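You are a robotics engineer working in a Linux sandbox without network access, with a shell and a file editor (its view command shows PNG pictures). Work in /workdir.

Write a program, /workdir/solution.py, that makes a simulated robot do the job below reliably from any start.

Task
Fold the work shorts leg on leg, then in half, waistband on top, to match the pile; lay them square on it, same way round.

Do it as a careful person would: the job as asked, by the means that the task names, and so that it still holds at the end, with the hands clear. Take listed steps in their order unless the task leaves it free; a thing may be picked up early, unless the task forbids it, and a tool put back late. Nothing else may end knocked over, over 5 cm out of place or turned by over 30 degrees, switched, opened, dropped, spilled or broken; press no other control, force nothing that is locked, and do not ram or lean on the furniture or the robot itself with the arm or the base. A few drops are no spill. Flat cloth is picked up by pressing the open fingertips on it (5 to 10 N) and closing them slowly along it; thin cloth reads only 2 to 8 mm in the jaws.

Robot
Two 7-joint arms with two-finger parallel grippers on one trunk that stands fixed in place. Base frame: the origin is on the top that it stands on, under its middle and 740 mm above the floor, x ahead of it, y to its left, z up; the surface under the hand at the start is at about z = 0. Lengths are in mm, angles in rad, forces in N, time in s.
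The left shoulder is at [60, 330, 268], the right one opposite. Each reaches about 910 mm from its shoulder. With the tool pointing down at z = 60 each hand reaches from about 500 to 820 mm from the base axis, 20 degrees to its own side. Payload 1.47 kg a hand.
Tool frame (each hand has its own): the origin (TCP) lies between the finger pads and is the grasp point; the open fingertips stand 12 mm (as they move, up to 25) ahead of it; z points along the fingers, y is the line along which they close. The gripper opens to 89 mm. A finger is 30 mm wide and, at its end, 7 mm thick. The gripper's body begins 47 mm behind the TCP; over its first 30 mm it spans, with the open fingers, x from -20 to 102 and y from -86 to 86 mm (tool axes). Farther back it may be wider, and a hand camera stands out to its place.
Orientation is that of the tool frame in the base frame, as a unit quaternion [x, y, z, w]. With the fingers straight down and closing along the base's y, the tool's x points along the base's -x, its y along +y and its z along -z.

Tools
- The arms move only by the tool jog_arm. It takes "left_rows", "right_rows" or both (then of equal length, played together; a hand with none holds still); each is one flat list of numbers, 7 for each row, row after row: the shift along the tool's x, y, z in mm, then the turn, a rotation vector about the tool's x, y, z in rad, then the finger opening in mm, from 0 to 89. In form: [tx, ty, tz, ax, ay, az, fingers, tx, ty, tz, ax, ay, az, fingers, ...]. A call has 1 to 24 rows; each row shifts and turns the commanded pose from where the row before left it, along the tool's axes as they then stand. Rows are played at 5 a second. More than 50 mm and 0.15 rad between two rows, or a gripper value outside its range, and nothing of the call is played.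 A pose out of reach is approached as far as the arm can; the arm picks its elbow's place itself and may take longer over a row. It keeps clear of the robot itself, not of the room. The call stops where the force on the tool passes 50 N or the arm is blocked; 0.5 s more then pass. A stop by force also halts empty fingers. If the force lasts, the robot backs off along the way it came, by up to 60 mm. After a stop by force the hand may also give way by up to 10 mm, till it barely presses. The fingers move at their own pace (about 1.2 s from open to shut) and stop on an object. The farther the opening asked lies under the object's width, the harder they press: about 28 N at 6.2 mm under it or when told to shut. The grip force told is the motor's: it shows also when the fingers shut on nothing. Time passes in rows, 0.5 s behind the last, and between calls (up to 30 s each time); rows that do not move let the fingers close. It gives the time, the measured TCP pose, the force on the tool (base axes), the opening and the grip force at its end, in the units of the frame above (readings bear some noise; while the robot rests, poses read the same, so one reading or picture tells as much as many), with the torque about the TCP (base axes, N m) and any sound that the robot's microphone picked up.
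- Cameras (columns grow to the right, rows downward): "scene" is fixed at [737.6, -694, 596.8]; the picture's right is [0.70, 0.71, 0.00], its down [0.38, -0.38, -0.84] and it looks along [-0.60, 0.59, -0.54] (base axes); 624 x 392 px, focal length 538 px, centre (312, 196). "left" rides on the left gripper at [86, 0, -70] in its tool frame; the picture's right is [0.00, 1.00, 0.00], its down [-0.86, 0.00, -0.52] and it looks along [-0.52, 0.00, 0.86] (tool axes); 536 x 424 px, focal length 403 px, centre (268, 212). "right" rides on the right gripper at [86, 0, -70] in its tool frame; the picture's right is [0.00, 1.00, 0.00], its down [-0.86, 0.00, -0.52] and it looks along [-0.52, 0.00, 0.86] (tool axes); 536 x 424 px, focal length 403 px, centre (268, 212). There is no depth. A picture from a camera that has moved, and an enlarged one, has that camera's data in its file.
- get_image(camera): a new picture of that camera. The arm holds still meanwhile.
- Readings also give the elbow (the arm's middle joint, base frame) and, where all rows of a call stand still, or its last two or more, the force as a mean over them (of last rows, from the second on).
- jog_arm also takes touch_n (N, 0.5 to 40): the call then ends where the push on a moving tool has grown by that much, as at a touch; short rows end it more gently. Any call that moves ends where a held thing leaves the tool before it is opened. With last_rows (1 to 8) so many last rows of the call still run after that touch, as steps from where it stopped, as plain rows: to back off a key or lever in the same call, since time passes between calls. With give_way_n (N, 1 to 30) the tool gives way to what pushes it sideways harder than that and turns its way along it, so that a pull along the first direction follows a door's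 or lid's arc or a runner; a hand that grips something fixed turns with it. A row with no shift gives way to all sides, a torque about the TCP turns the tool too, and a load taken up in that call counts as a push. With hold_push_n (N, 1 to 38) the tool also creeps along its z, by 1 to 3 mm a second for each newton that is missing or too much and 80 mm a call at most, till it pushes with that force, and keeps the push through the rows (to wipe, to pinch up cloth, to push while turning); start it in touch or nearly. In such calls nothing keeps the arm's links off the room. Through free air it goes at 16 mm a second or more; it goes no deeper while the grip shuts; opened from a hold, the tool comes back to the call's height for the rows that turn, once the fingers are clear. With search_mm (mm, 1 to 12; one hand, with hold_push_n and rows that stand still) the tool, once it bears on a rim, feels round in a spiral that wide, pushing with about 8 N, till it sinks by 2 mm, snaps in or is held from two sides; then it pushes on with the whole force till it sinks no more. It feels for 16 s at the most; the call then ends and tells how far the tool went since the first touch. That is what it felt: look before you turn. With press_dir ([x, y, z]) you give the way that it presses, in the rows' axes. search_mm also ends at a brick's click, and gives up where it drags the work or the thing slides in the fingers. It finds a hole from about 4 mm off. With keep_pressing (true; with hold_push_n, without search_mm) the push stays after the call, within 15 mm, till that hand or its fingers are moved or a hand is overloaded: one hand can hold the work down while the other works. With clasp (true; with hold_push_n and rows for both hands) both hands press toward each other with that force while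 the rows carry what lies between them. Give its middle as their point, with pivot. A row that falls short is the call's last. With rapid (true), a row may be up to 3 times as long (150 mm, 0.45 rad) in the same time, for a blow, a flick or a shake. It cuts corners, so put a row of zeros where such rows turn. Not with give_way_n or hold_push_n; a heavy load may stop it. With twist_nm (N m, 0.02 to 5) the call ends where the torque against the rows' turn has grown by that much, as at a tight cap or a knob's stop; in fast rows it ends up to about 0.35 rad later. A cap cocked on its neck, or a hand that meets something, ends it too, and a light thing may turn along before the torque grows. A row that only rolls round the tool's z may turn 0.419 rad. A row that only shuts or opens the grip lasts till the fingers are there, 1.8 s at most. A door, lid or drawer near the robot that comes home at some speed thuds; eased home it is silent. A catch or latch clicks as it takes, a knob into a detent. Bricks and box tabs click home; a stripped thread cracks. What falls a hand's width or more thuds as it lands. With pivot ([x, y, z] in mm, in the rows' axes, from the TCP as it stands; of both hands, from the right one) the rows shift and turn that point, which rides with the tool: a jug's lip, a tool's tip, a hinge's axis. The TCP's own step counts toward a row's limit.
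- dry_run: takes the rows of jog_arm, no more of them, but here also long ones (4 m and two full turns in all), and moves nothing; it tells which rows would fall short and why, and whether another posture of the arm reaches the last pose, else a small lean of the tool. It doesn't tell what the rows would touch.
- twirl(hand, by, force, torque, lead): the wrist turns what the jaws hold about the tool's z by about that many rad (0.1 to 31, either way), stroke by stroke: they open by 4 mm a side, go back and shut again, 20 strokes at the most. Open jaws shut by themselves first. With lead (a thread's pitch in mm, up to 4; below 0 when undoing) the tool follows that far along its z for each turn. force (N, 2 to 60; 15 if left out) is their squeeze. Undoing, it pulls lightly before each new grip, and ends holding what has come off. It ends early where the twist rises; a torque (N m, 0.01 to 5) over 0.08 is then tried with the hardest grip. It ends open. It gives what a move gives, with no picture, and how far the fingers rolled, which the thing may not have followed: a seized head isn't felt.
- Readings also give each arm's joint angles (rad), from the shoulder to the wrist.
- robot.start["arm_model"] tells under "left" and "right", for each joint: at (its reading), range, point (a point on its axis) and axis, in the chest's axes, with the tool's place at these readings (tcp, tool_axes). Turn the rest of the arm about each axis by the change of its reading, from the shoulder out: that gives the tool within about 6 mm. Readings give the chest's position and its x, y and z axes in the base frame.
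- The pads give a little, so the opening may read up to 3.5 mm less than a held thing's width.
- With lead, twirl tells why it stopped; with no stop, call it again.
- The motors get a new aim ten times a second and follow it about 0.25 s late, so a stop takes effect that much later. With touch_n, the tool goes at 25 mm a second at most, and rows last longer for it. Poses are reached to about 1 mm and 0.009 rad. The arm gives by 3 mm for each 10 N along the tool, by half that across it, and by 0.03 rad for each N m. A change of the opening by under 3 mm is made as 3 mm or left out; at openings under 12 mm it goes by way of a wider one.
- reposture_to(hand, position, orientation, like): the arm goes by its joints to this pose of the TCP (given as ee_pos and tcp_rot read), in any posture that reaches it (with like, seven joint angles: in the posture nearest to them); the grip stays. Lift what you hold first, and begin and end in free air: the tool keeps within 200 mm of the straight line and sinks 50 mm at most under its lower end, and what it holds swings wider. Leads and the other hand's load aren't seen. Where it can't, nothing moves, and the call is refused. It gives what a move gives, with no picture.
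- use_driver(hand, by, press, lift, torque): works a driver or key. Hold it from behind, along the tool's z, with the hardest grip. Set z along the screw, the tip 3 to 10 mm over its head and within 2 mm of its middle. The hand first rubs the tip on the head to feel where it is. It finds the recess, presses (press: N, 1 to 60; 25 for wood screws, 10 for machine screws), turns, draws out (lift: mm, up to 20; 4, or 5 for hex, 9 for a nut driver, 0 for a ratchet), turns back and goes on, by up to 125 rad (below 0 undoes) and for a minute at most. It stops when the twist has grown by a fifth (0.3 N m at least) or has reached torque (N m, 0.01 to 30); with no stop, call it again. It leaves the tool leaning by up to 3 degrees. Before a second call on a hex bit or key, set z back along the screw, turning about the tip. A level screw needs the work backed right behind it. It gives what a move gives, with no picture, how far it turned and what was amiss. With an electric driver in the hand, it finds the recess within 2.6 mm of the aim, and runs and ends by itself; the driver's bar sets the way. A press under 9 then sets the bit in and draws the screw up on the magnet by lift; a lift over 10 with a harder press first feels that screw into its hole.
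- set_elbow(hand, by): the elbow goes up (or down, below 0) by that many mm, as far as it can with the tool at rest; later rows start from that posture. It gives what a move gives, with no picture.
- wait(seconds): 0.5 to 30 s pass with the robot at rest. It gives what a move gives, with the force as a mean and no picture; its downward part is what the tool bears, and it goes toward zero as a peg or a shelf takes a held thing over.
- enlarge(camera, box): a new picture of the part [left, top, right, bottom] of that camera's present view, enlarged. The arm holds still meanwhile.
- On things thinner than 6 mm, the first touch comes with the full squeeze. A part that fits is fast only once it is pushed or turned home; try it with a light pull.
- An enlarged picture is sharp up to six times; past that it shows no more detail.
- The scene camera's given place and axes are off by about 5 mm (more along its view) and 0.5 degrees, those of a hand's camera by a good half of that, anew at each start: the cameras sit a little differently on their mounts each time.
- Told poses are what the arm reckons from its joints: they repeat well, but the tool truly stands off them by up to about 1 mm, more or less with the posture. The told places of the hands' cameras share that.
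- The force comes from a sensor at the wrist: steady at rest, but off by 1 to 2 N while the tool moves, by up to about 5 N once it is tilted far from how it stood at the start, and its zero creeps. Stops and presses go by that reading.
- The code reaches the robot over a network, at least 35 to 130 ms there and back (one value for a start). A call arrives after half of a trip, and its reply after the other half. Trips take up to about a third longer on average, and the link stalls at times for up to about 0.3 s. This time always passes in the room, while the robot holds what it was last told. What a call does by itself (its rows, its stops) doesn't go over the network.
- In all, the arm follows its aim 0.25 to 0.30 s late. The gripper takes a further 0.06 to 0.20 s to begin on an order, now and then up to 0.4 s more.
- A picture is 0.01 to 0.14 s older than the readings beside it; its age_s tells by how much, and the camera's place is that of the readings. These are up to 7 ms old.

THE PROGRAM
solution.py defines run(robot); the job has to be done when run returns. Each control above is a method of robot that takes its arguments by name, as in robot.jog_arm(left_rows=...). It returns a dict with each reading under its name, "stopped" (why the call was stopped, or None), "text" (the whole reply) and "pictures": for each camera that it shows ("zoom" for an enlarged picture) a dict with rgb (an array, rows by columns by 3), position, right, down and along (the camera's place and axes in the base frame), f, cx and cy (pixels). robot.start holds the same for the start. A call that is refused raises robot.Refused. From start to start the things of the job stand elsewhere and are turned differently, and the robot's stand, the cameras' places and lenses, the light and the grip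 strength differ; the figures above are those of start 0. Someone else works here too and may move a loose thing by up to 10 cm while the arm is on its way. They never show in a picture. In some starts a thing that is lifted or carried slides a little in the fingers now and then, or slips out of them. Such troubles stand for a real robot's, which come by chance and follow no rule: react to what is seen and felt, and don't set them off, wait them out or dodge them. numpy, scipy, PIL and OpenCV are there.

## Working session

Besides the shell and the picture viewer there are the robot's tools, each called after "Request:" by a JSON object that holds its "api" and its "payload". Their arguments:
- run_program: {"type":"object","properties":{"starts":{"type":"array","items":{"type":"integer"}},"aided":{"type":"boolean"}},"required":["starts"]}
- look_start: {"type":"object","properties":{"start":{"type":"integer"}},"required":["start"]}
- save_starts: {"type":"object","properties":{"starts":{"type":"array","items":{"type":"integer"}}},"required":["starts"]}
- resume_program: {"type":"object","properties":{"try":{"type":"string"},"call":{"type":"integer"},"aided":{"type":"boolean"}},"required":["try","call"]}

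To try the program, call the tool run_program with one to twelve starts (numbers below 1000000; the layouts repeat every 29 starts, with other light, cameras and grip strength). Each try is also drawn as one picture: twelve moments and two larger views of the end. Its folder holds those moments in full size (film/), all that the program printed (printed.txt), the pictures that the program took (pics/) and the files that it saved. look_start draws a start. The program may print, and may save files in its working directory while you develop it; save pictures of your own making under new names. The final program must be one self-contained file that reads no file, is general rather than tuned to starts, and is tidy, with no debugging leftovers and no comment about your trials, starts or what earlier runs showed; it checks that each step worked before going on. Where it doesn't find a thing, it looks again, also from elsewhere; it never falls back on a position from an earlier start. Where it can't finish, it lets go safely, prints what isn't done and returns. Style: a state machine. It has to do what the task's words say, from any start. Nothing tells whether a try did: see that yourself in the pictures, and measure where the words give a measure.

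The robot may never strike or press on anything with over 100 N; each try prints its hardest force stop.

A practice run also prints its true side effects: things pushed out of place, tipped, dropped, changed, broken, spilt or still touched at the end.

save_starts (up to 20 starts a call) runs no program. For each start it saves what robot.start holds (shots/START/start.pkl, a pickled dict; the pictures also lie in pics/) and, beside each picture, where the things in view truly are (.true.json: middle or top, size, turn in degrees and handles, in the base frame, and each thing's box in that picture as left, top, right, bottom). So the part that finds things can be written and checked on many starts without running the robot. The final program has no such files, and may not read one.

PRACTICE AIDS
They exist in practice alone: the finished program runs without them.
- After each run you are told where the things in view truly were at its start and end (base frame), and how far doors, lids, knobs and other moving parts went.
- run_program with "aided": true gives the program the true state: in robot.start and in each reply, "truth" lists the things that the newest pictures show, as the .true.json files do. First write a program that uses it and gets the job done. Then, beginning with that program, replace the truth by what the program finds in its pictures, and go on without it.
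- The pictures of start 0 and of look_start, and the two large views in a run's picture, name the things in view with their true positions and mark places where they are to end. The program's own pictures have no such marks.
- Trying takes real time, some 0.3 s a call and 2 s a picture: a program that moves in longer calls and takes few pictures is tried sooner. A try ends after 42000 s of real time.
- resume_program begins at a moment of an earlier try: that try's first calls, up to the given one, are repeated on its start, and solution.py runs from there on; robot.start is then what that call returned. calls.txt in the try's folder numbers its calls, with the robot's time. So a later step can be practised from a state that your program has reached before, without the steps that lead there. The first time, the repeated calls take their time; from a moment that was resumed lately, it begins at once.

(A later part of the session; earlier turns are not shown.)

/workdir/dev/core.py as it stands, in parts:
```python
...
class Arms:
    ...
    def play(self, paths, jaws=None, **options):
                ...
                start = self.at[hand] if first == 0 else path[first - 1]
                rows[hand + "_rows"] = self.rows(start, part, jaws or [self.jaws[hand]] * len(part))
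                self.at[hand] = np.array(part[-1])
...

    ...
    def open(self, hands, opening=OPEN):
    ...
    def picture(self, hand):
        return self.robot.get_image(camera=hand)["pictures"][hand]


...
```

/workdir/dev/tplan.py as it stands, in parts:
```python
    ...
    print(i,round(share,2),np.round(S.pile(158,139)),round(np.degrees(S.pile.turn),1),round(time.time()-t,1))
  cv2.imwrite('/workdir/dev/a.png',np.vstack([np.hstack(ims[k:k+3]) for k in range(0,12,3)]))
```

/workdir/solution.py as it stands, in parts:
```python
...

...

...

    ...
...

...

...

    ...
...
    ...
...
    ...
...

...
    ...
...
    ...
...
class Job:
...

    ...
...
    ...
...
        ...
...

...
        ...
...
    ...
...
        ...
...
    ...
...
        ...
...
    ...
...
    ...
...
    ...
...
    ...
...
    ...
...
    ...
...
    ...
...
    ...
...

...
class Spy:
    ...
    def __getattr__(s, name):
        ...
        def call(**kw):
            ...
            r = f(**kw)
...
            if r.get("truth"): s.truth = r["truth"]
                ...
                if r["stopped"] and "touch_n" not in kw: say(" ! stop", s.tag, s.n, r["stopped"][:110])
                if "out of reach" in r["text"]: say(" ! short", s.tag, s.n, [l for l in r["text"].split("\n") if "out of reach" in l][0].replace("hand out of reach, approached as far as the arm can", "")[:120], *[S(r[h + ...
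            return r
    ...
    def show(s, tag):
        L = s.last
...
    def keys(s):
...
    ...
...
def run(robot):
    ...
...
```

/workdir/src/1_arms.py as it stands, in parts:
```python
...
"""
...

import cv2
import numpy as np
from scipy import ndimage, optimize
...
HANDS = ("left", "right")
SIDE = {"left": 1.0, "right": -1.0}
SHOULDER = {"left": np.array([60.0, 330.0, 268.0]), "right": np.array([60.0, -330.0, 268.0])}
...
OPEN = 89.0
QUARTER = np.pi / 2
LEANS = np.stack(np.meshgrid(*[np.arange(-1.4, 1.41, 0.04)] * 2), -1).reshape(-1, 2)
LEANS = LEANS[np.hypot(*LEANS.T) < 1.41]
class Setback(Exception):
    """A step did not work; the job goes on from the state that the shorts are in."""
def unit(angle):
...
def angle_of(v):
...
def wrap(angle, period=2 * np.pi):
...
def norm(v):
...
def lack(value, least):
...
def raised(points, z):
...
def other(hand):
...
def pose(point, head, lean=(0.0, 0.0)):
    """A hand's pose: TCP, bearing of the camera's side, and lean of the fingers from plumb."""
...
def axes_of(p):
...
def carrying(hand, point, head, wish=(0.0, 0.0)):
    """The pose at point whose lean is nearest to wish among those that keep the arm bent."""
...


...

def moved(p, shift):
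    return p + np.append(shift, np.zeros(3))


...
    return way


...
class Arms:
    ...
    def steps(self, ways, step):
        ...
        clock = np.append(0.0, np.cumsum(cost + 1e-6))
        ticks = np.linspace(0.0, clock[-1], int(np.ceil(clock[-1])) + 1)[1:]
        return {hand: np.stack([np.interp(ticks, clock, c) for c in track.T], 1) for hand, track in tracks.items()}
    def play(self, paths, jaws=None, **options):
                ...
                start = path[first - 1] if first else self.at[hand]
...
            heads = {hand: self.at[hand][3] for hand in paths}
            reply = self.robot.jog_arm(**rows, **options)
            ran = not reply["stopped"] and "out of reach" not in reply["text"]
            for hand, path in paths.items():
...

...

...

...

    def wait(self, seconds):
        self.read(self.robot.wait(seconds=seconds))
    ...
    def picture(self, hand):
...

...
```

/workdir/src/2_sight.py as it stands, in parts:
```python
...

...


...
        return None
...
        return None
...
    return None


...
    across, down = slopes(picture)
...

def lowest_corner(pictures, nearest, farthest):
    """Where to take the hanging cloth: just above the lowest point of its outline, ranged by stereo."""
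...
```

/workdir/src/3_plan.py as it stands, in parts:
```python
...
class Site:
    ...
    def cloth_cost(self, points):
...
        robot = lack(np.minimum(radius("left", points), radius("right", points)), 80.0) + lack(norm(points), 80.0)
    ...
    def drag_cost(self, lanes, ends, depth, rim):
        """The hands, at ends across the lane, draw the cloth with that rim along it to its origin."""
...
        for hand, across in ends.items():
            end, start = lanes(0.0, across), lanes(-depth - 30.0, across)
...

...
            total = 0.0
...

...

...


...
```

```bash
cd /workdir; python3 - <<'E'
import re
p='src/1_arms.py'; s=open(p).read()
s=s.replace('''import cv2
import numpy''','''from collections import Counter

import cv2
import numpy''')
s=s.replace('''    far = stretch(hand, np.asarray(point, float), LEANS)
    cost = norm(LEANS - wish) + 0.03 * (lack(605.0, far) + lack(far, 165.0))
    return pose(point, head, LEANS[np.argmin(cost)])
''','''    leans = np.vstack([wish, LEANS])
    far = stretch(hand, np.asarray(point, float), leans)
    cost = norm(leans - wish) + 0.03 * (lack(612.0, far) + lack(far, 165.0))
    return pose(point, head, leans[np.argmin(cost)])
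''')
s=s.replace('''def moved(p, shift):
    return p + np.append(shift, np.zeros(3))
''','''def moved(p, shift):
    return p + np.append(shift, np.zeros(3))


def arc(hand, start, goal):
    """Poses from start to goal, swinging round the hand's shoulder."""
    way = np.linspace(start, goal, 7)
    swing = np.linspace(bearing(hand, start), bearing(hand, goal), 7)
    out = np.linspace(radius(hand, start), radius(hand, goal), 7)
    way[:, :2] = SHOULDER[hand][:2] + out[:, None] * unit(swing)
    way[1:-1] = [carrying(hand, p[:3], p[3], p[4:]) for p in way[1:-1]]
    return way
''')
s=s.replace('''    def wait(self, seconds):''','''    def travel(self, goals):
        """Takes the hands to their goals: together, or in turn where they would meet."""
        ways = {hand: arc(hand, self.at[hand], goals.get(hand, self.at[hand])) for hand in HANDS}
        plans = [ways] + [{hand: np.pad(way, ((0, 6) if hand == first else (6, 0), (0, 0)), "edge")
                           for hand, way in ways.items()} for first in HANDS]

        def room(plan):
            left, right = plan["left"][1:-1], plan["right"][1:-1]
            return min(clearance(left[:, :3], right[:, :3], (left[:, 4:], right[:, 4:])).min(), 215.0)

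        plan = max(plans, key=room)
        self.must({hand: plan[hand] for hand in goals})

    def wait(self, seconds):''')
s=s.replace('''        ticks = np.linspace(0.0, clock[-1], int(np.ceil(clock[-1])) + 1)[1:]''','''        ticks = np.linspace(0.0, clock[-1], int(np.ceil(clock[-1])) + 1)[1:]''')
open(p,'w').write(s)

p='src/2_sight.py'; s=open(p).read()
i=s.index('def lowest_corner')
s=s[:i]+'''def corner_grip(shorts, toward):
    """A grip just inside the corner that lies farthest that way."""
    cells = CELLS[shorts]
    tip = cells[np.argmax(cells @ toward)]
    inward = cells[norm(cells - tip) < 60.0].mean(0) - tip
    return tip + inward / (norm(inward) + 1e-6) * 28.0


def find_seam(shorts, unknown, lane):
    """Grips at the waist and across both inner hems, if the shorts lie open from the lane's origin back."""
    slits = (depth_in(depth_in(shorts) > -65.0) > 65.0) & ~shorts & ~unknown
    along, across = np.moveaxis(lane.local(CELLS), -1, 0)
    slit = CELLS[largest(slits & (abs(across) < 110.0) & (along < -170.0))]
    if len(slit) < 150:
        return None
    far = norm(slit - lane.origin)
    crotch, mouth = slit[far < far.min() + 12.0].mean(0), slit[far > far.max() - 40.0].mean(0)
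    seam = Frame(crotch, angle_of(mouth - lane.origin))
    down, out = seam.local(CELLS[shorts]).T
    top = down[abs(out) < 120.0].min()
    hems = [down[(side * out > 30.0) & (side * out < 90.0)].max(initial=0.0) for side in (1, -1)]
    if not (-CROTCH - 50.0 < top < -CROTCH + 45.0 and min(hems) - top > LENGTH - 45.0 and np.ptp(hems) < 45.0):
        return None
    band = out[down < top + 50.0]
    middle = (band.min() + band.max()) / 2
    if abs(np.ptp(band) - 2 * WAIST) > 35.0:
        middle = seam.local(lane.origin)[1]
    slit = seam.local(slit)
    for inset in (28.0, 40.0, 55.0, 70.0):
        gap = slit[abs(slit[:, 0] - min(hems) + inset) < 6.0, 1]
        if len(gap) and np.ptp(gap) < 50.0:
            return seam(top + 34.0, middle), seam(min(hems) - inset, gap.mean()), np.ptp(gap)
    return None


def hanging_cloth(picture):
    """In a level picture: how much each pixel is cloth, the hanging cloth's pixels, and all rays."""
    across, down = slopes(picture)
    rays = picture["along"] + across[..., None] * picture["right"] + down[..., None] * picture["down"]
    shade = np.clip(blueness(picture) / -CLOTH_BLUE * 1.5 + 2.0, 0.0, 1.0)
    return shade, largest(ndimage.binary_opening((shade > 0.5) & (rays[..., 2] > -0.11), iterations=2)), rays


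def lowest_level(picture, far):
    """The height of the cloth's lower end, if it hangs that far off; None if it isn't in view."""
    _, cloth, rays = hanging_cloth(picture)
    if cloth.sum() < 1500 or not cloth[-3].any():
        return None
    return picture["position"][2] + far * rays[cloth][:, 2].min()


def lowest_corner(pictures, nearest, farthest):
    """Where to take the hanging cloth: just above the lowest point of its outline, ranged by stereo."""
    eye = pictures[0]["position"]
    shade, cloth, rays = hanging_cloth(pictures[0])
    shades = [hanging_cloth(p)[0] for p in pictures[1:]]
    edge = cloth & ~ndimage.binary_erosion(cloth, border_value=1)
    ranges = 1.0 / np.linspace(1.0 / farthest, 1.0 / nearest, 110)
    costs = []
    for far in ranges:
        errors = [abs(sample(s, p, eye + rays * far) - shade) for s, p in zip(shades, pictures[1:])]
        costs.append(cv2.blur(np.nan_to_num(sum(errors), nan=0.3), (25, 25))[edge])
    costs = np.array(costs)
    best = costs.argmin(0)
    sure = (costs.min(0) < 0.12) & (best > 0) & (best < len(ranges) - 1)
    if sure.sum() < 30:
        return None
    far = ranges[best][sure]
    points = eye + rays[edge][sure] * far[:, None]
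    tip = points[np.argsort(points[:, 2])[4]]
    body = eye + rays[cloth] * np.median(far[norm(points - tip) < 25.0])
    tip = body[np.argmin(norm(body - tip))]
    inward = body[norm(body - tip) < 55.0].mean(0) - tip
    return tip + inward / (norm(inward) + 1e-6) * 30.0
'''
open(p,'w').write(s)

p='src/1_arms.py'; s=open(p).read()
s=s.replace('''        return self.robot.get_image(camera=hand)["pictures"][hand]''','''        picture = self.robot.get_image(camera=hand)["pictures"][hand]
        return {**picture, **{key: np.array(picture[key], float) for key in ("position", "right", "down", "along")}}''')
open(p,'w').write(s)

p='src/3_plan.py'; s=open(p).read()
s=s.replace('''        cost = self.cloth_cost(lanes(rim[:, :1], rim[:, 1:]))
''','''        points = np.vstack([rim, (rim[::2] + rim.mean(0)) / 2])
        cost = self.cloth_cost(lanes(points[:, :1], points[:, 1:]))
''').replace('"""For points along the cloth\'s edge, on the first axis."""','"""For points all over the cloth, on the first axis."""')
s+='''
    def head_for(self, hand, stations):
        """The hand's head at the first of the stations that both hands pass, with the jaws square to their span."""
        def cost(head):
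            total = 0.0
            for at in stations:
                now = head + course(at) - course(stations[0])
                camera = at[hand] + 100.0 * unit(now)
                total += (400.0 * lack(2.75, abs(now - bearing(hand, at[hand]))) + lack(norm(camera), 150.0)
                          + lack(radius(hand, camera), 190.0) + 0.5 * lack(norm(camera - at[other(hand)]), 220.0)
                          + lack(640.0, radius(hand, at[hand])) * lack(np.cos(now - bearing(hand, at[hand])), 0.3))
            return total + 3.0 * abs(head - SIDE[hand] * QUARTER)

        return min(course(stations[0]) + np.pi * np.arange(-2, 2), key=cost)

    def passing_place(self, middle, half):
        """The place nearest to middle at which both hands, half to either side of it, have room."""
        shifts = np.stack(np.meshgrid(*[np.arange(-150.0, 151.0, 25.0)] * 2), -1).reshape(-1, 2)
        left, right = middle + shifts + half, middle + shifts - half
        cost = self.hand_cost("left", left, 760.0) + self.hand_cost("right", right, 760.0) + self.crossing(left, right)
        return middle + shifts[np.argmin(cost + 0.3 * norm(shifts))]


def course(at):
    """The bearing from the right hand to the left one."""
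    return QUARTER + wrap(angle_of(at["left"][:2] - at["right"][:2]) - QUARTER)
'''
open(p,'w').write(s)
E
cat > src/4_job.py <<'E'


# ---------------------------------------------------------------- handling cloth

TOP, EYE_LEVEL = 880.0, 170.0    # of the hand that the shorts hang from, and of the camera that looks at their end
HIGH_VIEW, CLOSE_VIEW = 740.0, 560.0


class Hands(Arms):
    """Looking, pinching, carrying and laying down."""

    site = None

    def rise(self):
        low = [hand for hand in HANDS if self.at[hand][2] < 170.0]
        if low:
            self.must({hand: [carrying(hand, raised(self.at[hand], 200.0), self.at[hand][3])] for hand in low})

    def look(self, target, height=HIGH_VIEW):
        hand = "left" if target[1] > 0 else "right"
        self.rise()
        self.jaws = {side: OPEN for side in HANDS}
        self.travel({hand: looking(hand, target, height), other(hand): parked(other(hand))})
        return self.picture(hand)

    def pinch(self, grips, heads, openings, heap=0.0):
        """Presses the open fingertips on the cloth and closes them along it."""
        def above(z):
            return {hand: carrying(hand, raised(at, z + self.site.floor(at)), heads[hand]) for hand, at in grips.items()}

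        self.rise()
        self.jaws.update(openings)
        self.travel({**{hand: parked(hand) for hand in HANDS}, **above(150.0 + heap)})
        self.must({hand: [p] for hand, p in above(52.0 + heap).items()})
        self.go({hand: [pose(raised(p, 5.0), p[3], p[4:])] for hand, p in above(30.0).items()}, step=5.0, touch_n=3.0)
        shut = {hand: [wide] * 4 + [*np.linspace(wide, 14.0, 8)[1:], 0.0, 0.0] for hand, wide in openings.items()}
        self.play({hand: [self.at[hand]] * len(shut[hand]) for hand in grips}, jaws=shut, hold_push_n=7.0)
        self.confirm_hold(grips)

    def pair(self, middle, turn, span, z, wish=(0.0, 0.0)):
        """Both hands' poses round middle; they turn along with the cloth between them."""
        return {hand: carrying(hand, raised(middle + SIDE[hand] * unit(turn) * span / 2, z),
                               self.at[hand][3] + turn - course(self.at), wish) for hand in HANDS}

    def follow(self, pairs, step=40.0):
        self.must({hand: [p[hand] for p in pairs] for hand in HANDS}, step)

    def middle(self):
        return (self.at["left"][:2] + self.at["right"][:2]) / 2

    def lift(self, z):
        levels = np.linspace(self.at["left"][2], z, 5)[1:]
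        self.follow([self.pair(self.middle(), course(self.at), norm(self.span()), level) for level in levels], 30.0)

    def carry(self, middle, turn, span, z):
        start = np.array([*self.middle(), course(self.at), norm(self.span()), self.at["left"][2]])
        stations = np.linspace(start, [*middle, turn, span, z], 7)[1:]
        for s in stations[:-1]:
            s[:2] = self.site.passing_place(s[:2], unit(s[2]) * s[3] / 2)
        self.follow([self.pair(s[:2], *s[2:]) for s in stations])

    def tighten(self, widest, pull):
        """Draws the hands apart till the cloth pulls with that force, or they are that far apart."""
        def part(by):
            shift = self.span() / norm(self.span()) * by / 2
            return {hand: [moved(self.at[hand], SIDE[hand] * shift)] for hand in HANDS}

        self.wait(0.5)
        slack = min(self.tension(), 3.0)
        self.go(part(lack(norm(self.span()), widest)), step=5.0, touch_n=3.0)
        for _ in range(4):
            missing = pull - self.tension() + slack
            by = min(np.clip(1.5 * missing, -12.0, 12.0), widest - norm(self.span()))
            if abs(by) < 3.0:
                break
            self.go(part(by), step=5.0)

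    def lay(self, lane, ends, depth, floor=0.0, lean=0.0):
        """Lowers the cloth, which hangs that deep, while drawing it along the lane; lets go at its origin."""
        at = {hand: lane(0.0, ends[hand]) for hand in HANDS}
        middle, turn, span = (at["left"] + at["right"]) / 2, course(at), norm(self.span())
        low = max(floor, *(self.site.floor(p) for p in at.values())) + 34.0
        back = -unit(lane.turn)

        def station(behind, z):
            wish = back * lean * np.clip(1.0 - behind / 200.0, 0.0, 1.0)
            return self.pair(middle + back * behind, turn, span, z, wish)

        self.carry(middle + back * (depth + 20.0), turn, span, floor + depth + 55.0)
        self.wait(0.8)
        slope = np.linspace((depth - 75.0, floor + depth - 50.0), (50.0, low + 40.0), 5)
        self.follow([station(depth + 15.0, floor + depth)] + [station(*s) for s in slope], 25.0)
        self.follow([station(15.0, low + 3.0), station(0.0, low)], 10.0)
        self.let_go()

    def let_go(self):
        hands = sorted(self.holding)
        self.set_jaws(hands, 44.0)
        self.must({hand: [moved(self.at[hand], -60.0 * axes_of(self.at[hand])[:, 2])] for hand in hands}, 15.0)
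        self.rise()

    def take(self, grips, lane, ends, depth, openings=None):
        """Pinches the cloth with both hands, so that they can go on to that lane, and lifts it."""
        stations = [grips] + [{hand: lane(along, ends[hand]) for hand in HANDS} for along in (-depth, 0.0)]
        heads = {hand: self.site.head_for(hand, stations) for hand in HANDS}
        self.pinch(grips, heads, openings or {hand: 56.0 for hand in HANDS})
        self.lift(min(depth + 70.0, 400.0))

    def find_low_corner(self, holder):
        """Lets the shorts hang from the holder, their end before the other hand's camera."""
        taker, spot = other(holder), self.site.hanging_spot()
        head = bearing(holder, spot)
        view = facing(taker, raised(spot, EYE_LEVEL), 370.0)

        def holding_at(z):
            return carrying(holder, raised(spot - 30.0 * unit(head), z), head)

        self.jaws[taker] = OPEN
        if self.at[holder][2] < 400.0:
            self.must({holder: [carrying(holder, raised(self.at[holder], 420.0), self.at[holder][3])]})
        self.travel({holder: holding_at(TOP), taker: view})
        for _ in range(5):
            self.wait(0.8)
            pictures = [self.picture(taker)]
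            level = lowest_level(pictures[0], 370.0)
            drop = 170.0 if level is None else level - EYE_LEVEL - 40.0
            z = np.clip(self.at[holder][2] - drop, 500.0, TOP)
            if abs(z - self.at[holder][2]) < 40.0:
                break
            self.must({holder: [holding_at(z)]}, 30.0)
        for shift in (75.0 * pictures[0]["right"], (0.0, 0.0, 60.0)):
            self.must({taker: [moved(view, shift)]})
            pictures.append(self.picture(taker))
        return lowest_corner(pictures, 170.0, 620.0)

    def grab(self, hand, point):
        """Takes a hanging corner from the side."""
        at = facing(hand, point, 0.0)
        forward = raised(at[4:] / norm(at[4:]), 0.0)
        at[:3] = point + 8.0 * forward
        self.jaws[hand] = 80.0
        self.must({hand: [moved(at, (0.0, 0.0, -25.0) - 110.0 * forward)]})
        self.must({hand: [at]}, 25.0)
        self.set_jaws([hand], 0.0)
        self.confirm_hold([hand])

    def level_out(self, span):
        """Brings the upper hand down and the lower one up, side by side over the table."""
        spot = self.site.hanging_spot()
        goals = {hand: carrying(hand, raised(spot + (20.0, SIDE[hand] * span / 2), 540.0), SIDE[hand] * QUARTER)
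                 for hand in HANDS}
        halfway = {hand: (self.at[hand] + goals[hand]) / 2 for hand in HANDS}
        for hand, p in halfway.items():
            halfway[hand] = carrying(hand, p[:3] + (0.0, SIDE[hand] * 0.15 * span, 0.0), p[3], p[4:])
        self.follow([halfway, goals])


# ---------------------------------------------------------------- the job

class Job:
    """The state machine: each state is a method that returns the next one."""

    VISITS = 14

    def __init__(self, robot):
        self.robot, self.hands = robot, Hands(robot)
        self.site = self.lane = self.shorts = self.unknown = self.seam = None
        self.grabs = self.spreads = 0
        self.hang_length = 0.0

    def run(self):
        state, visits = self.survey, Counter()
        while state:
            visits[state] += 1
            if visits[state] > self.VISITS:
                return self.give_up(state.__name__)
            try:
                state = state()
            except (Setback, self.robot.Refused) as trouble:
                print("%s: %s" % (state.__name__, trouble))
                state = self.recover

    def cloth_in(self, blue):
        """Notes which cells show the shorts, and which ones can't tell."""
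        self.unknown = np.isnan(blue) | (self.site.off_pile < 6.0)
        cloth = (blue > CLOTH_BLUE) & ~self.unknown & (self.site.table > -40.0) & (norm(CELLS) > 70.0)
        labels, _ = ndimage.label(ndimage.binary_opening(cloth, iterations=2))
        cores = np.unique(labels[depth_in(cloth) > 24.0])
        self.shorts = np.isin(labels, cores[cores > 0])

    def view(self, target, height=HIGH_VIEW):
        """Looks at the shorts, from further places till all their edges are seen."""
        blue = np.full(CELLS.shape[:2], np.nan)
        for _ in range(3):
            blue = np.where(np.isnan(blue), plan_view([self.hands.look(target, height)], 8.0), blue)
            self.cloth_in(blue)
            hidden = largest(ndimage.binary_dilation(self.shorts, iterations=2) & np.isnan(blue))
            if hidden.sum() < 20:
                break
            target = CELLS[hidden].mean(0)
        if not self.shorts.any():
            raise Setback("the shorts are not where they were laid")

    def survey(self):
        """Finds the table, the pile and the shorts."""
        hands = self.hands
        hands.rise()
        hands.jaws = {hand: OPEN for hand in HANDS}
        hands.travel({hand: looking(hand, np.array([390.0, SIDE[hand] * 390.0]), HIGH_VIEW) for hand in HANDS})
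        pictures = [hands.picture(hand) for hand in HANDS] + [hands.look(np.array([320.0, -20.0]))]
        blue = plan_view(pictures, 25.0)
        wood = np.fmin.reduce([plan_view([p], 0.0) for p in pictures]) < WOOD_BLUE
        table = hull(largest(ndimage.binary_opening(wood | (blue > CLOTH_BLUE), iterations=4)))
        pile, share = find_pile((blue > CLOTH_BLUE) & table)
        if share > 0.6:
            self.site = hands.site = Site(table, pile)
        elif self.site is None:
            raise Setback("the pile is not found")
        self.cloth_in(blue)
        return self.pick

    def pick(self):
        """Pinches a part of the shorts that juts out."""
        depth = depth_in(self.shorts)
        spots = CELLS[abs(depth - 22.0) < 2.0]
        if not len(spots):
            raise Setback("the shorts are not found")
        middle = CELLS[self.shorts].mean(0)
        costs = {hand: 4.0 * self.site.pinch_cost(hand, spots) - norm(spots - middle)
                 + 0.5 * lack(520.0, radius(hand, spots)) for hand in HANDS}
        hand = min(HANDS, key=lambda h: costs[h].min())
        spot = spots[np.argmin(costs[hand])]
        out = bearing(hand, spot)
        head = out + wrap(angle_of(spot - middle) + QUARTER - out, np.pi)
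        self.hands.pinch({hand: spot}, {hand: head}, {hand: 56.0}, heap=45.0)
        self.grabs = self.spreads = 0
        return self.hang

    def hang(self):
        """Takes the lowest corner of the hanging shorts; in the end each hand has one."""
        hands = self.hands
        holder, = hands.holding
        corner = hands.find_low_corner(holder)
        if corner is None:
            raise Setback("no low corner is seen")
        length = norm(hands.at[holder][:3] - corner)
        hands.grab(other(holder), corner)
        self.grabs += 1
        hands.level_out(np.clip(0.7 * length, 230.0, 460.0))
        if self.grabs > 1 and length > 560.0 or self.grabs > 3 and length > 450.0:
            self.hang_length = length
            return self.spread_hung
        hands.set_jaws([holder], 70.0)
        return self.hang

    def spread_hung(self):
        """Stretches the shorts between the two corners and draws them down on the table."""
        self.hands.tighten(min(0.85 * self.hang_length, 540.0), 3.0)
        return self.spread()

    def lane_for(self, span):
        """The lane for shorts held that wide, the hands' places across it, and how deep they hang."""
        by_waist = span < 2 * WAIST + 20.0
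        depth = LENGTH - INSET if by_waist else 410.0
        lane, _ = self.site.spread_lane(span, depth, HEM if by_waist else WAIST, by_waist)
        return lane, {hand: -SIDE[hand] * span / 2 for hand in HANDS}, depth

    def spread(self):
        self.span = norm(self.hands.span())
        self.lane, ends, depth = self.lane_for(self.span)
        self.hands.lay(self.lane, ends, depth)
        self.spreads += 1
        return self.read

    def read(self):
        """Sees whether the shorts lie open with the waist in front."""
        self.view(self.lane(-240.0, 0.0))
        self.seam = find_seam(self.shorts, self.unknown, self.lane) if self.span < 2 * WAIST + 20.0 else None
        if self.seam:
            return self.fold_legs
        return self.turn_about if self.spreads < 5 else self.pick

    def turn_about(self):
        """Takes the two corners that trail and lets the shorts hang from those."""
        site, lane = self.site, self.lane
        a, b = (corner_grip(self.shorts, unit(lane.turn + np.pi + side * 0.7)) for side in (1, -1))
        if norm(a - b) < 220.0:
            tip = corner_grip(self.shorts, -unit(lane.turn))
            held = [corner_grip(self.shorts, unit(lane.turn + side * 1.0)) for side in (1, -1)]
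            a, b = tip, max(held, key=lambda p: norm(p - tip))
        left, right = min((a, b), (b, a), key=lambda pair: site.pair_cost(*pair))
        if norm(a - b) < 220.0 or site.pair_cost(left, right) > 90.0:
            return self.pick
        self.hands.take({"left": left, "right": right}, *self.lane_for(norm(a - b)))
        self.hands.carry(site.hanging_spot() + (30.0, 0.0), QUARTER, min(norm(a - b) - 15.0, 480.0), 520.0)
        self.hands.tighten(540.0, 9.0)
        return self.spread

    def fold_legs(self):
        """Lifts the shorts by their centre seam, so that leg hangs on leg, and draws them down."""
        waist, hems, gap = self.seam
        plans = []
        for hand in HANDS:
            grips = {hand: waist, other(hand): hems}
            lane, cost = self.site.legs_lane(hand)
            plans.append((cost + 2.0 * self.site.pair_cost(grips["left"], grips["right"]), hand, grips, lane))
        _, hand, grips, self.lane = min(plans, key=lambda plan: plan[0])
        span = norm(waist - hems)
        ends = {hand: 34.0 - LENGTH / 2, other(hand): 34.0 - LENGTH / 2 + span}
        self.hands.take(grips, self.lane, ends, HEM, {hand: 56.0, other(hand): min(gap + 50.0, OPEN)})
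        self.hands.tighten(span + 30.0, 4.0)
        self.hands.lay(self.lane, ends, HEM, lean=0.5)
        return self.halve

    def halve(self):
        """Lifts the folded legs by their middle, so that they hang in half, and draws them down on the pile."""
        site, hands = self.site, self.hands
        self.refind_pile()
        self.view(self.lane(-120.0, 0.0))
        rim = outline(PATTERN * (1, -1))
        legs = fit(depth_in(self.shorts), rim, Frame(self.lane(15.0, -LENGTH / 2), self.lane.turn + np.pi))
        self.legs = legs
        grips = {hand: legs(FOLD_GRIPS[hand], -FOLD) for hand in HANDS}
        lane = Frame(site.pile(0.0, 15.0), site.pile.turn - QUARTER)
        hands.take(grips, lane, FOLD_GRIPS, FOLD)
        hands.tighten(norm(grips["left"] - grips["right"]) + 15.0, 3.0)
        hands.lay(lane, FOLD_GRIPS, FOLD - 10.0, floor=32.0, lean=0.5)
        return self.check

    def refind_pile(self):
        near = self.site.pile(*PIECE.mean(0))
        pile, share = find_pile(plan_view([self.hands.look(near, CLOSE_VIEW)], 28.0) > CLOTH_BLUE, near)
        if share > 0.6:
            self.site.set_pile(pile)

    def check(self):
        self.hands.look(self.site.pile(*PIECE.mean(0)), CLOSE_VIEW)
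        return None

    def recover(self):
        """Goes on from what the hands still hold."""
        hands = self.hands
        hands.wait(0.5)
        if len(hands.holding) == 2:
            hands.level_out(np.clip(0.9 * norm(hands.span()), 230.0, 460.0))
            hands.set_jaws(["left"], 70.0)
        free = [hand for hand in HANDS if hand not in hands.holding]
        hands.set_jaws(free, OPEN)
        hands.travel({hand: parked(hand) for hand in free}) if min(hands.at[h][2] for h in free) > 170.0 else None
        return self.hang if hands.holding else self.survey

    def give_up(self, step):
        print("Not done: the shorts are not folded on the pile; the step '%s' kept failing." % step)


def run(robot):
    Job(robot).run()
E
python3 - <<'E'
p='/workdir/src/1_arms.py'; s=open(p).read()
s=s.replace('''rows[hand + "_rows"] = self.rows(start, part, jaws or [self.jaws[hand]] * len(part))''','''rows[hand + "_rows"] = self.rows(start, part, jaws[hand] if jaws else [self.jaws[hand]] * len(part))''')
open(p,'w').write(s)
E
cat > dev/shim.py <<'E'


# ================= development shim
import pickle, time, traceback
T0 = time.time()
LOG = []
def say(*a):
    with open("say.txt", "a") as f: print(*a, file=f)
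def I(v): return np.round(np.asarray(v, float)).astype(int).tolist()
def S(v): return ",".join(map(str, I(v)))
class Spy:
    def __init__(s, r): s.r = r; s.start = r.start; s.Refused = r.Refused; s.tag = ""; s.truth = r.start.get("truth"); s.n = 0; s.last = r.start; s.fmax = 0
    def __getattr__(s, name):
        f = getattr(s.r, name)
        def call(**kw):
            s.n += 1
            r = f(**kw)
            if "left_ee_pos" in r: s.last = r
            if r.get("truth"): s.truth = r["truth"]
            if name in ("get_image", "enlarge"):
                p = list(r["pictures"].values())[0]
                t = [x for x in r.get("truth") or [] if x["name"].startswith("blue")]
                LOG.append(dict(tag=s.tag, pic=p, truth=t[0] if t else None, all=r.get("truth"), call=s.n))
                pickle.dump(LOG, open("log.pkl", "wb"))
            elif name == "jog_arm":
                if r["stopped"] and "touch_n" not in kw: say(" ! stop", s.tag, s.n, r["stopped"][:110])
                if "out of reach" in r["text"]: say(" ! short", s.tag, s.n, [l for l in r["text"].split("\n") if "out of reach" in l][0].replace("hand out of reach, approached as far as the arm can", "")[:120], *[S(r[h + "_ee_pos"]) for h in HANDS])
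            return r
        return call
    def show(s, tag):
        L = s.last
        say(f"{tag} #{s.n} t{L['clock']:.0f}", *[f"{h[0]}{S(L[h+'_ee_pos'])} w{L[h+'_width']} F{norm(np.array(L[h+'_wrist_force'])):.0f}" for h in HANDS if L[h+'_width'] < 30])
    def keys(s):
        T = [t for t in s.truth or [] if t["name"].startswith("blue")]
        if not T or "own_corners" not in T[0]: return {}
        return dict(zip(["Oa", "Ob", "Wb", "Wa", "N"], np.array(T[0]["own_corners"] + [T[0]["neck"]])))
    def near(s, p):
        k = s.keys(); p = np.asarray(p)
        return " ".join(f"{n}:{d}" for d, n in sorted((int(norm(v[:len(p)] - p)), n) for n, v in k.items())[:2])
def hook(cls, name, before=None, after=None):
    f = getattr(cls, name)
    def g(self, *a, **k):
        if before: before(self, *a, **k)
        r = f(self, *a, **k)
        if after: after(self, r, *a, **k)
        return r
    g.__name__ = name
    setattr(cls, name, g)
def state_hook(name):
    def b(j): j.robot.tag = name; j.robot.show(name.upper())
    hook(Job, name, b)
for n in STATES: state_hook(n)
_print = print
def print(*a): say("PRINT", *a); _print(*a)
def note(**k): LOG[-1].setdefault("notes", {}).update(k); pickle.dump(LOG, open("log.pkl", "wb"))
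def scene(h, tag):
    old = h.robot.tag; h.robot.tag = tag; h.robot.get_image(camera="scene"); h.robot.tag = old
hook(Hands, "pinch", lambda h, g, *a, **k: say("  pinch", *[f"{n[0]}{S(p)} {h.robot.near(p)}" for n, p in g.items()]), lambda h, *a, **k: h.robot.show("  shut"))
hook(Hands, "find_low_corner", None, lambda h, r, holder: say("  corner", None if r is None else f"{S(r)} {h.robot.near(r)} L{norm(h.at[holder][:3]-r):.0f}", "held", h.robot.near(h.at[holder][:3])))
hook(Hands, "grab", None, lambda h, *a: h.robot.show("  grab"))
hook(Hands, "tighten", None, lambda h, *a: say(f"  taut {norm(h.span()):.0f} T{h.tension():.1f}"))
hook(Hands, "lay", lambda h, lane, ends, depth, **k: say(f"  lay {S(lane.origin)} {np.degrees(lane.turn):.0f}"))
hook(Hands, "let_go", lambda h: h.robot.show("  laid"))
def seen(j, *a):
    T = [t for t in j.robot.truth or [] if t["name"].startswith("blue")]
    say("  seen", T and T[0].get("lies_open"), *[n + S(v) for n, v in j.robot.keys().items()])
    note(shorts=np.packbits(j.shorts), unknown=np.packbits(j.unknown), lane=(j.lane.origin, j.lane.turn), pile=(j.site.pile.origin, j.site.pile.turn))
hook(Job, "view", None, seen)
hook(Job, "survey", None, lambda j, r: note(table=np.packbits(j.site.table > 0), pile=(j.site.pile.origin, j.site.pile.turn)))
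def run(robot):
    job = Job(Spy(robot))
    try: DEV(job)
    except Exception: say(traceback.format_exc()[-900:])
    job.robot.show("END"); say(f"real {time.time()-T0:.0f}")
E
cat > dev/mk.sh <<'E'
#!/bin/bash
# mk.sh final | mk.sh dev/xN.py (defines DEV(job))
cd /workdir
if [ "$1" = final ]; then cat src/[1-9]*.py > solution.py
else
 { cat src/[1-9]*.py; echo 'STATES = [n for n in "survey pick hang spread_hung spread read turn_about fold_legs halve stack check recover".split() if hasattr(Job, n)]'; cat dev/shim.py "$1"; } > solution.py
fi
python3 -c "import solution" && wc -l solution.py
E
chmod +x dev/mk.sh
cat > dev/xall.py <<'E'
def DEV(job): job.run()
E
dev/mk.sh dev/xall.py
cat > dev/lib.py <<'E'
import sys,pickle,time,glob,json
exec(''.join(open(f).read() for f in sorted(glob.glob('/workdir/src/[1-9]*.py'))))
def load(d):
    L=pickle.load(open(f'/workdir/runs/{d}/log.pkl','rb'))
    for it in L:
        for k in ("position","right","down","along"): it['pic'][k]=np.array(it['pic'][k],float)
    return L
def bits(b): return np.unpackbits(b)[:CELLS.shape[0]*CELLS.shape[1]].reshape(CELLS.shape[:2])>0
def mont(ims,cols,path='/workdir/dev/a.png'):
    H=max(i.shape[0] for i in ims);W=max(i.shape[1] for i in ims)
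    ims=[cv2.copyMakeBorder(i,0,H-i.shape[0],0,W-i.shape[1],0) for i in ims]
    while len(ims)%cols: ims.append(np.zeros_like(ims[0]))
    cv2.imwrite(path,np.vstack([np.hstack(ims[k:k+cols]) for k in range(0,len(ims),cols)]))
def bgr(p): return p['rgb'][:,:,2::-1].copy()
def dot(im,p,x,col=(0,0,255),r=3): cv2.circle(im,tuple(int(round(v)) for v in project(p,x)),r,col,-1)
def line(im,p,X,col=(0,255,0)): cv2.polylines(im,[np.round(project(p,X)*8).astype(np.int32)],True,col,1,cv2.LINE_AA,3)
def text(im,t,y=14): cv2.putText(im,t,(3,y),0,0.45,(0,255,255),1)
E
cat > /tmp/t.py <<'E'
exec(open('/workdir/dev/lib.py').read())
ims=[]
for d in ('012_start17','012_start27'):
    L=load(d); it=L[-1]; p=it['pic']
    print([ (t['name'],t.get('centre') or t.get('top') or t.get('middle')) for t in L[0]['all']]); print([(t['name'],t.get('centre') or t.get('top')) for t in it['all']])
    blue=plan_view([p],8.); cl=blue>CLOTH_BLUE
    pile,share=find_pile(plan_view([L[0]['pic'],L[-1]['pic']],25.)>CLOTH_BLUE)
    sh=largest(ndimage.binary_opening(cl,iterations=2))
    lane=Frame((172,-30),np.pi)
    t=time.time(); print(find_seam(sh,np.isnan(blue),lane),time.time()-t)
    for it in L:
        if it['tag'].startswith('air'):
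            sh,c,r=hanging_cloth(it['pic']); im=bgr(it['pic']); im[c&~ndimage.binary_erosion(c)]=(0,255,0); text(im,str(lowest_level(it['pic'],330)))
            ims.append(cv2.resize(im[::-1,::-1],None,fx=.5,fy=.5))
mont(ims,6)
E
python3 /tmp/t.py
```

```text
1037 solution.py
[('blue work shorts', [288.0, -98.0, 27.0]), ('folded work shorts', [317.0, 421.0, 24.0]), ('folded work shorts', [336.0, 423.0, 8.0])]
[('blue work shorts', [357.0, -16.0, 6.0]), ('folded work shorts', [317.0, 421.0, 24.0]), ('folded work shorts', [336.0, 423.0, 8.0])]
None 0.02072000503540039
[('blue work shorts', [375.0, -10.0, 27.0]), ('folded work shorts', [322.0, 342.0, 24.0]), ('folded work shorts', [340.0, 341.0, 8.0])]
[('blue work shorts', [362.0, -39.0, 5.0]), ('folded work shorts', [320.0, 342.0, 24.0]), ('folded work shorts', [340.0, 341.0, 8.0])]
None 0.018579721450805664
```

```bash
cd /workdir; cat > /tmp/t.py <<'E'
exec(open('/workdir/dev/lib.py').read())
for d in ('012_start17','012_start27'):
    L=load(d); it=L[-1]; p=it['pic']
    T=it['all'][1]; print(T)
    blue=plan_view([p],8.); cl=blue>CLOTH_BLUE
    yaw=np.radians(T.get('turn',T.get('yaw',0)) if not 'yaw_deg' in T else T['yaw_deg'])
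    unk=np.isnan(blue)|(CELLS[...,1]>(265 if '17' in d else 205))
    sh=largest(ndimage.binary_opening(cl&~unk,iterations=2))
    lane=Frame((172,-30),np.pi)
    print(find_seam(sh,unk,lane))
    slits = (depth_in(depth_in(sh) > -65.0) > 65.0) & ~sh & ~unk
    s=CELLS[largest(slits)]; print(len(s), [ (x, np.ptp(s[abs(s[:,0]-x)<3,1]) if (abs(s[:,0]-x)<3).any() else None) for x in range(400,640,30)])
E
python3 /tmp/t.py
```

```text
{'name': 'folded work shorts', 'centre': [317.0, 421.0, 24.0], 'size': [317.0, 278.0, 16.0], 'yaw': 91.0, 'tilt': 0, 'foot_top_z': [16.0, 32.0]}
None
2510 [(400, np.float64(10.0)), (430, np.float64(42.0)), (460, np.float64(54.0)), (490, np.float64(66.0)), (520, np.float64(78.0)), (550, np.float64(88.0)), (580, np.float64(0.0)), (610, None)]
{'name': 'folded work shorts', 'centre': [320.0, 342.0, 24.0], 'size': [317.0, 278.0, 16.0], 'yaw': 99.0, 'tilt': 0, 'foot_top_z': [16.0, 32.0]}
None
2024 [(400, None), (430, np.float64(32.0)), (460, np.float64(38.0)), (490, np.float64(42.0)), (520, np.float64(50.0)), (550, np.float64(54.0)), (580, np.float64(62.0)), (610, None)]
```

View /workdir/dev/a.png

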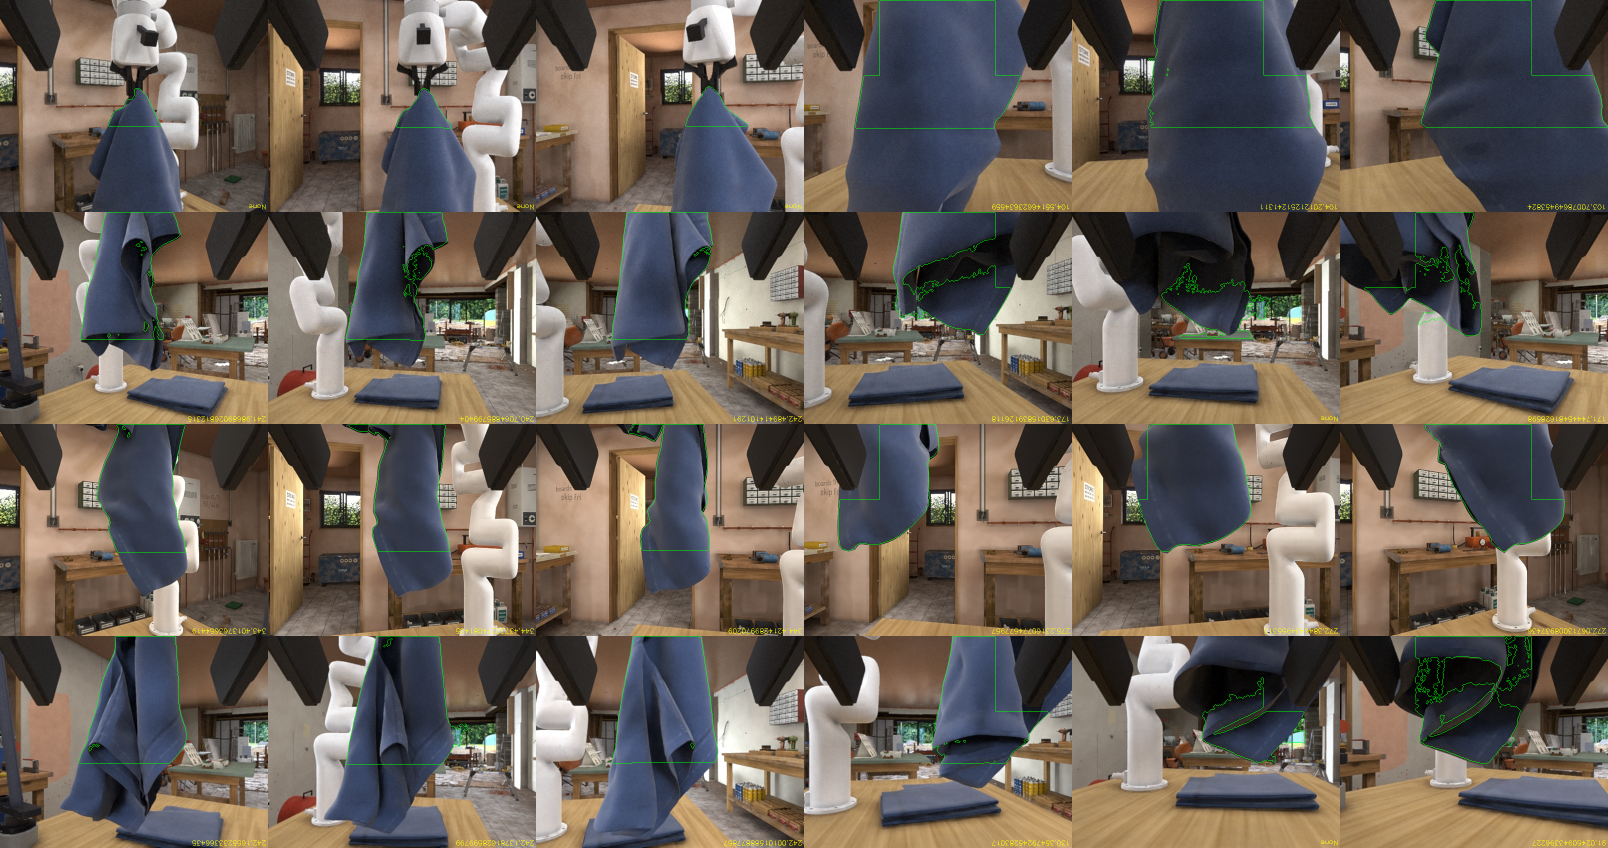

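```bash
cd /workdir; sed -i 's/if cloth.sum() < 1500 or not cloth\[-3\].any():/if cloth.sum() < 2500:/; s/np.ptp(gap) < 50.0/np.ptp(gap) < 56.0/' src/2_sight.py
cat > dev/x1.py <<'E'
def DEV(job):
    job.survey(); job.lane = Frame((175, -30), np.pi); job.span = 350
    st = job.read
    while st and st.__name__ in ("read", "fold_legs", "halve", "check"): st = st()
hook(Hands, "tighten", None, lambda h, *a: scene(h, "taut"))
hook(Hands, "let_go", lambda h: scene(h, "down"))
E
dev/mk.sh dev/x1.py
```

```text
1042 solution.py
```

Request:
{"api": "resume_program", "payload": {"try": "runs/012_start27", "call": 68, "aided": true}}

```text
start 27: the program crashed; ended at 156 s after 0 calls; force stops 1, the hardest at 62 N; side effects: none; picture: runs/014_start27/film.png
truly, at the start (base frame, mm): blue work shorts middle [375.0, -10.0, 27.0], its own corners (two of the hem, then the upper outer ends) [[350.0, 43.0, 2.0], [306.0, -75.0, 1.0], [326.0, -20.0, 13.0], [294.0, 27.0, 1.0]], the middle of its top edge [297.0, -129.0, 33.0], 24% lying open; folded work shorts middle [322.0, 342.0, 24.0], turned 98.0 degrees; folded work shorts middle [340.0, 341.0, 8.0], turned 95.0 degrees
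truly, at the end (base frame, mm): blue work shorts middle [362.0, -39.0, 5.0], its own corners (two of the hem, then the upper outer ends) [[597.0, -308.0, 15.0], [601.0, 212.0, 2.0], [152.0, 153.0, 28.0], [145.0, -220.0, 18.0]], the middle of its top edge [120.0, -37.0, 8.0], 89% lying open; folded work shorts middle [320.0, 342.0, 24.0], turned 99.0 degrees; folded work shorts middle [340.0, 341.0, 8.0], turned 95.0 degrees
Traceback (most recent call last):
  File "solution.py", line 1034, in run
    try: DEV(job)
         ~~~^^^^^
  File "solution.py", line 1038, in DEV
    job.survey(); job.lane = Frame((175, -30), np.pi); job.span = 350
    ~~~~~~~~~~^^
  File "solution.py", line 1006, in g
    r = f(self, *a, **k)
  File "solution.py", line 1005, in g
    if before: before(self, *a, **k)
               ~~~~~~^^^^^^^^^^^^^^^
  File "solution.py", line 1012, in b
    def b(j): j.robot.tag = name; j.robot.show(name.upper())
                                  ~~~~~~~~~~~~^^^^^^^^^^^^^^
  File "solution.py", line 994, in show
    say(f"{tag} #{s.n} t{L['clock']:.0f}", *[f"{h[0]}{S(L[h+'_ee_pos'])} w{L[h+'_width']} F{norm(np.array(L[h+'_wrist_force'])):.0f}" for h in HANDS if L[h+'_width'] < 30])
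    ~~~^^^^^^^^^^^^^^^^^^^^^^^^^^^^^^^^^^^^^^^^^^^^^^^^^^^^^^^^^^^^^^^^^^^^^^^^^^^^^^^^^^^^^^^^^^^^^^^^^^^^^^^^^^^^^^^^^^^^^^^^^^^^^^^^^^^^^^^^^^^^^^^^^^^^^^^^^^^^^^^^^^^^^
  File "solution.py", line 970, in say
    with open("say.txt", "a") as f: print(*a, file=f)
                                    ~~~~~^^^^^^^^^^^^
TypeError: print() got an unexpected keyword argument 'file'

During handling of the above exception, another exception occurred:

Traceback (most recent call last):
  File "solution.py", line 1035, in run
    except Exception: say(traceback.format_exc()[-900:])
                      ~~~^^^^^^^^^^^^^^^^^^^^^^^^^^^^^^^
  File "solution.py", line 970, in say
    with open("say.txt", "a") as f: print(*a, file=f)
                                    ~~~~~^^^^^^^^^^^^
TypeError: print() got an unexpected keyword argument 'file'
```

```bash
cd /workdir; python3 - <<'E'
p='dev/shim.py'; s=open(p).read()
s=s.replace('''    with open("say.txt", "a") as f: print(*a, file=f)''','''    with open("say.txt", "a") as f: f.write(" ".join(map(str, a)) + "\\n")''')
open(p,'w').write(s)
E
dev/mk.sh dev/x1.py
```

```text
1042 solution.py
```

Request:
{"api": "resume_program", "payload": {"try": "runs/012_start27", "call": 68, "aided": true}}

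```text
start 27: the program ran to its end; ended at 213 s after 26 calls; force stops 0; side effects: none; picture: runs/015_start27/film.png
truly, at the start (base frame, mm): blue work shorts middle [375.0, -10.0, 27.0], its own corners (two of the hem, then the upper outer ends) [[350.0, 43.0, 2.0], [306.0, -75.0, 1.0], [326.0, -20.0, 13.0], [294.0, 27.0, 1.0]], the middle of its top edge [297.0, -129.0, 33.0], 24% lying open; folded work shorts middle [322.0, 342.0, 24.0], turned 98.0 degrees; folded work shorts middle [340.0, 341.0, 8.0], turned 95.0 degrees
truly, at the end (base frame, mm): blue work shorts middle [333.0, -60.0, 15.0], its own corners (two of the hem, then the upper outer ends) [[456.0, -128.0, 1.0], [518.0, -273.0, 11.0], [302.0, 120.0, 25.0], [302.0, 113.0, 1.0]], the middle of its top edge [324.0, 122.0, 17.0], 47% lying open; folded work shorts middle [320.0, 342.0, 24.0], turned 99.0 degrees; folded work shorts middle [340.0, 341.0, 8.0], turned 95.0 degrees
```

```bash
cd /workdir; d=$(ls -d runs/* | tail -1); echo $d; cat $d/say.txt
```

```text
runs/015_start27
SURVEY #0 t156
READ #5 t163
  seen 0.89 Oa597,-308,15 Ob601,212,2 Wb152,153,28 Wa145,-220,18 N120,-37,8
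FOLD_LEGS #11 t176
  pinch l160,-34 N:40 Wa:186 r537,-30 Ob:249 Oa:284
  shut #15 t193 l161,-36,28 w8.6 F9 r539,-28,30 w2.7 F9
  taut 405 T2.7
  lay 200,-120 200
  laid #24 t210 l126,82,34 w2.7 F1 r265,-299,34 w2.0 F1
 ! short fold_legs 26 left : row 3 (row 3: the arm would meet the robot's body; short by 7.0 mm and 0.0 rad) 113,77,59 270,-311,68
                  ~~^^
  File "solution.py", line 1006, in g
    r = f(self, *a, **k)
  File "solution.py", line 916, in fold_legs
    self.hands.lay(self.lane, ends, HEM, lean=0.5)
    ~~~~~~~~~~~~~~^^^^^^^^^^^^^^^^^^^^^^^^^^^^^^^^
  File "solution.py", line 1006, in g
    r = f(self, *a, **k)
  File "solution.py", line 698, in lay
    self.let_go()
    ~~~~~~~~~~~^^
  File "solution.py", line 1006, in g
    r = f(self, *a, **k)
  File "solution.py", line 1006, in g
    r = f(self, *a, **k)
  File "solution.py", line 703, in let_go
    self.must({hand: [moved(self.at[hand], -60.0 * axes_of(self.at[hand])[:, 2])] for hand in hands}, 15.0)
    ~~~~~~~~~^^^^^^^^^^^^^^^^^^^^^^^^^^^^^^^^^^^^^^^^^^^^^^^^^^^^^^^^^^^^^^^^^^^^^^^^^^^^^^^^^^^^^^^^^^^^^^
  File "solution.py", line 223, in must
    raise Setback("a hand did not get to its place")
<run_path>.Setback: a hand did not get to its place

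END #26 t213
real 221
```

```bash
cd /workdir; ls runs/015_start27/film | head -20; cat > /tmp/t.py <<'E'
exec(open('/workdir/dev/lib.py').read())
L=load('015_start27'); ims=[]
for it in L:
    if it['tag'] in('taut','down'): im=bgr(it['pic']); text(im,it['tag']); ims.append(im)
fs=sorted(glob.glob('/workdir/runs/015_start27/film/*'))
ims+=[cv2.imread(f) for f in fs[-4:]]
mont([cv2.resize(i,(624,392)) for i in ims],3)
E
python3 /tmp/t.py
```

```text
00_156s.png
01_166s.png
02_166s.png
03_176s.png
04_185s.png
05_185s.png
06_197s.png
07_197s.png
08_199s.png
09_210s.png
10_210s.png
11_213s.png
```

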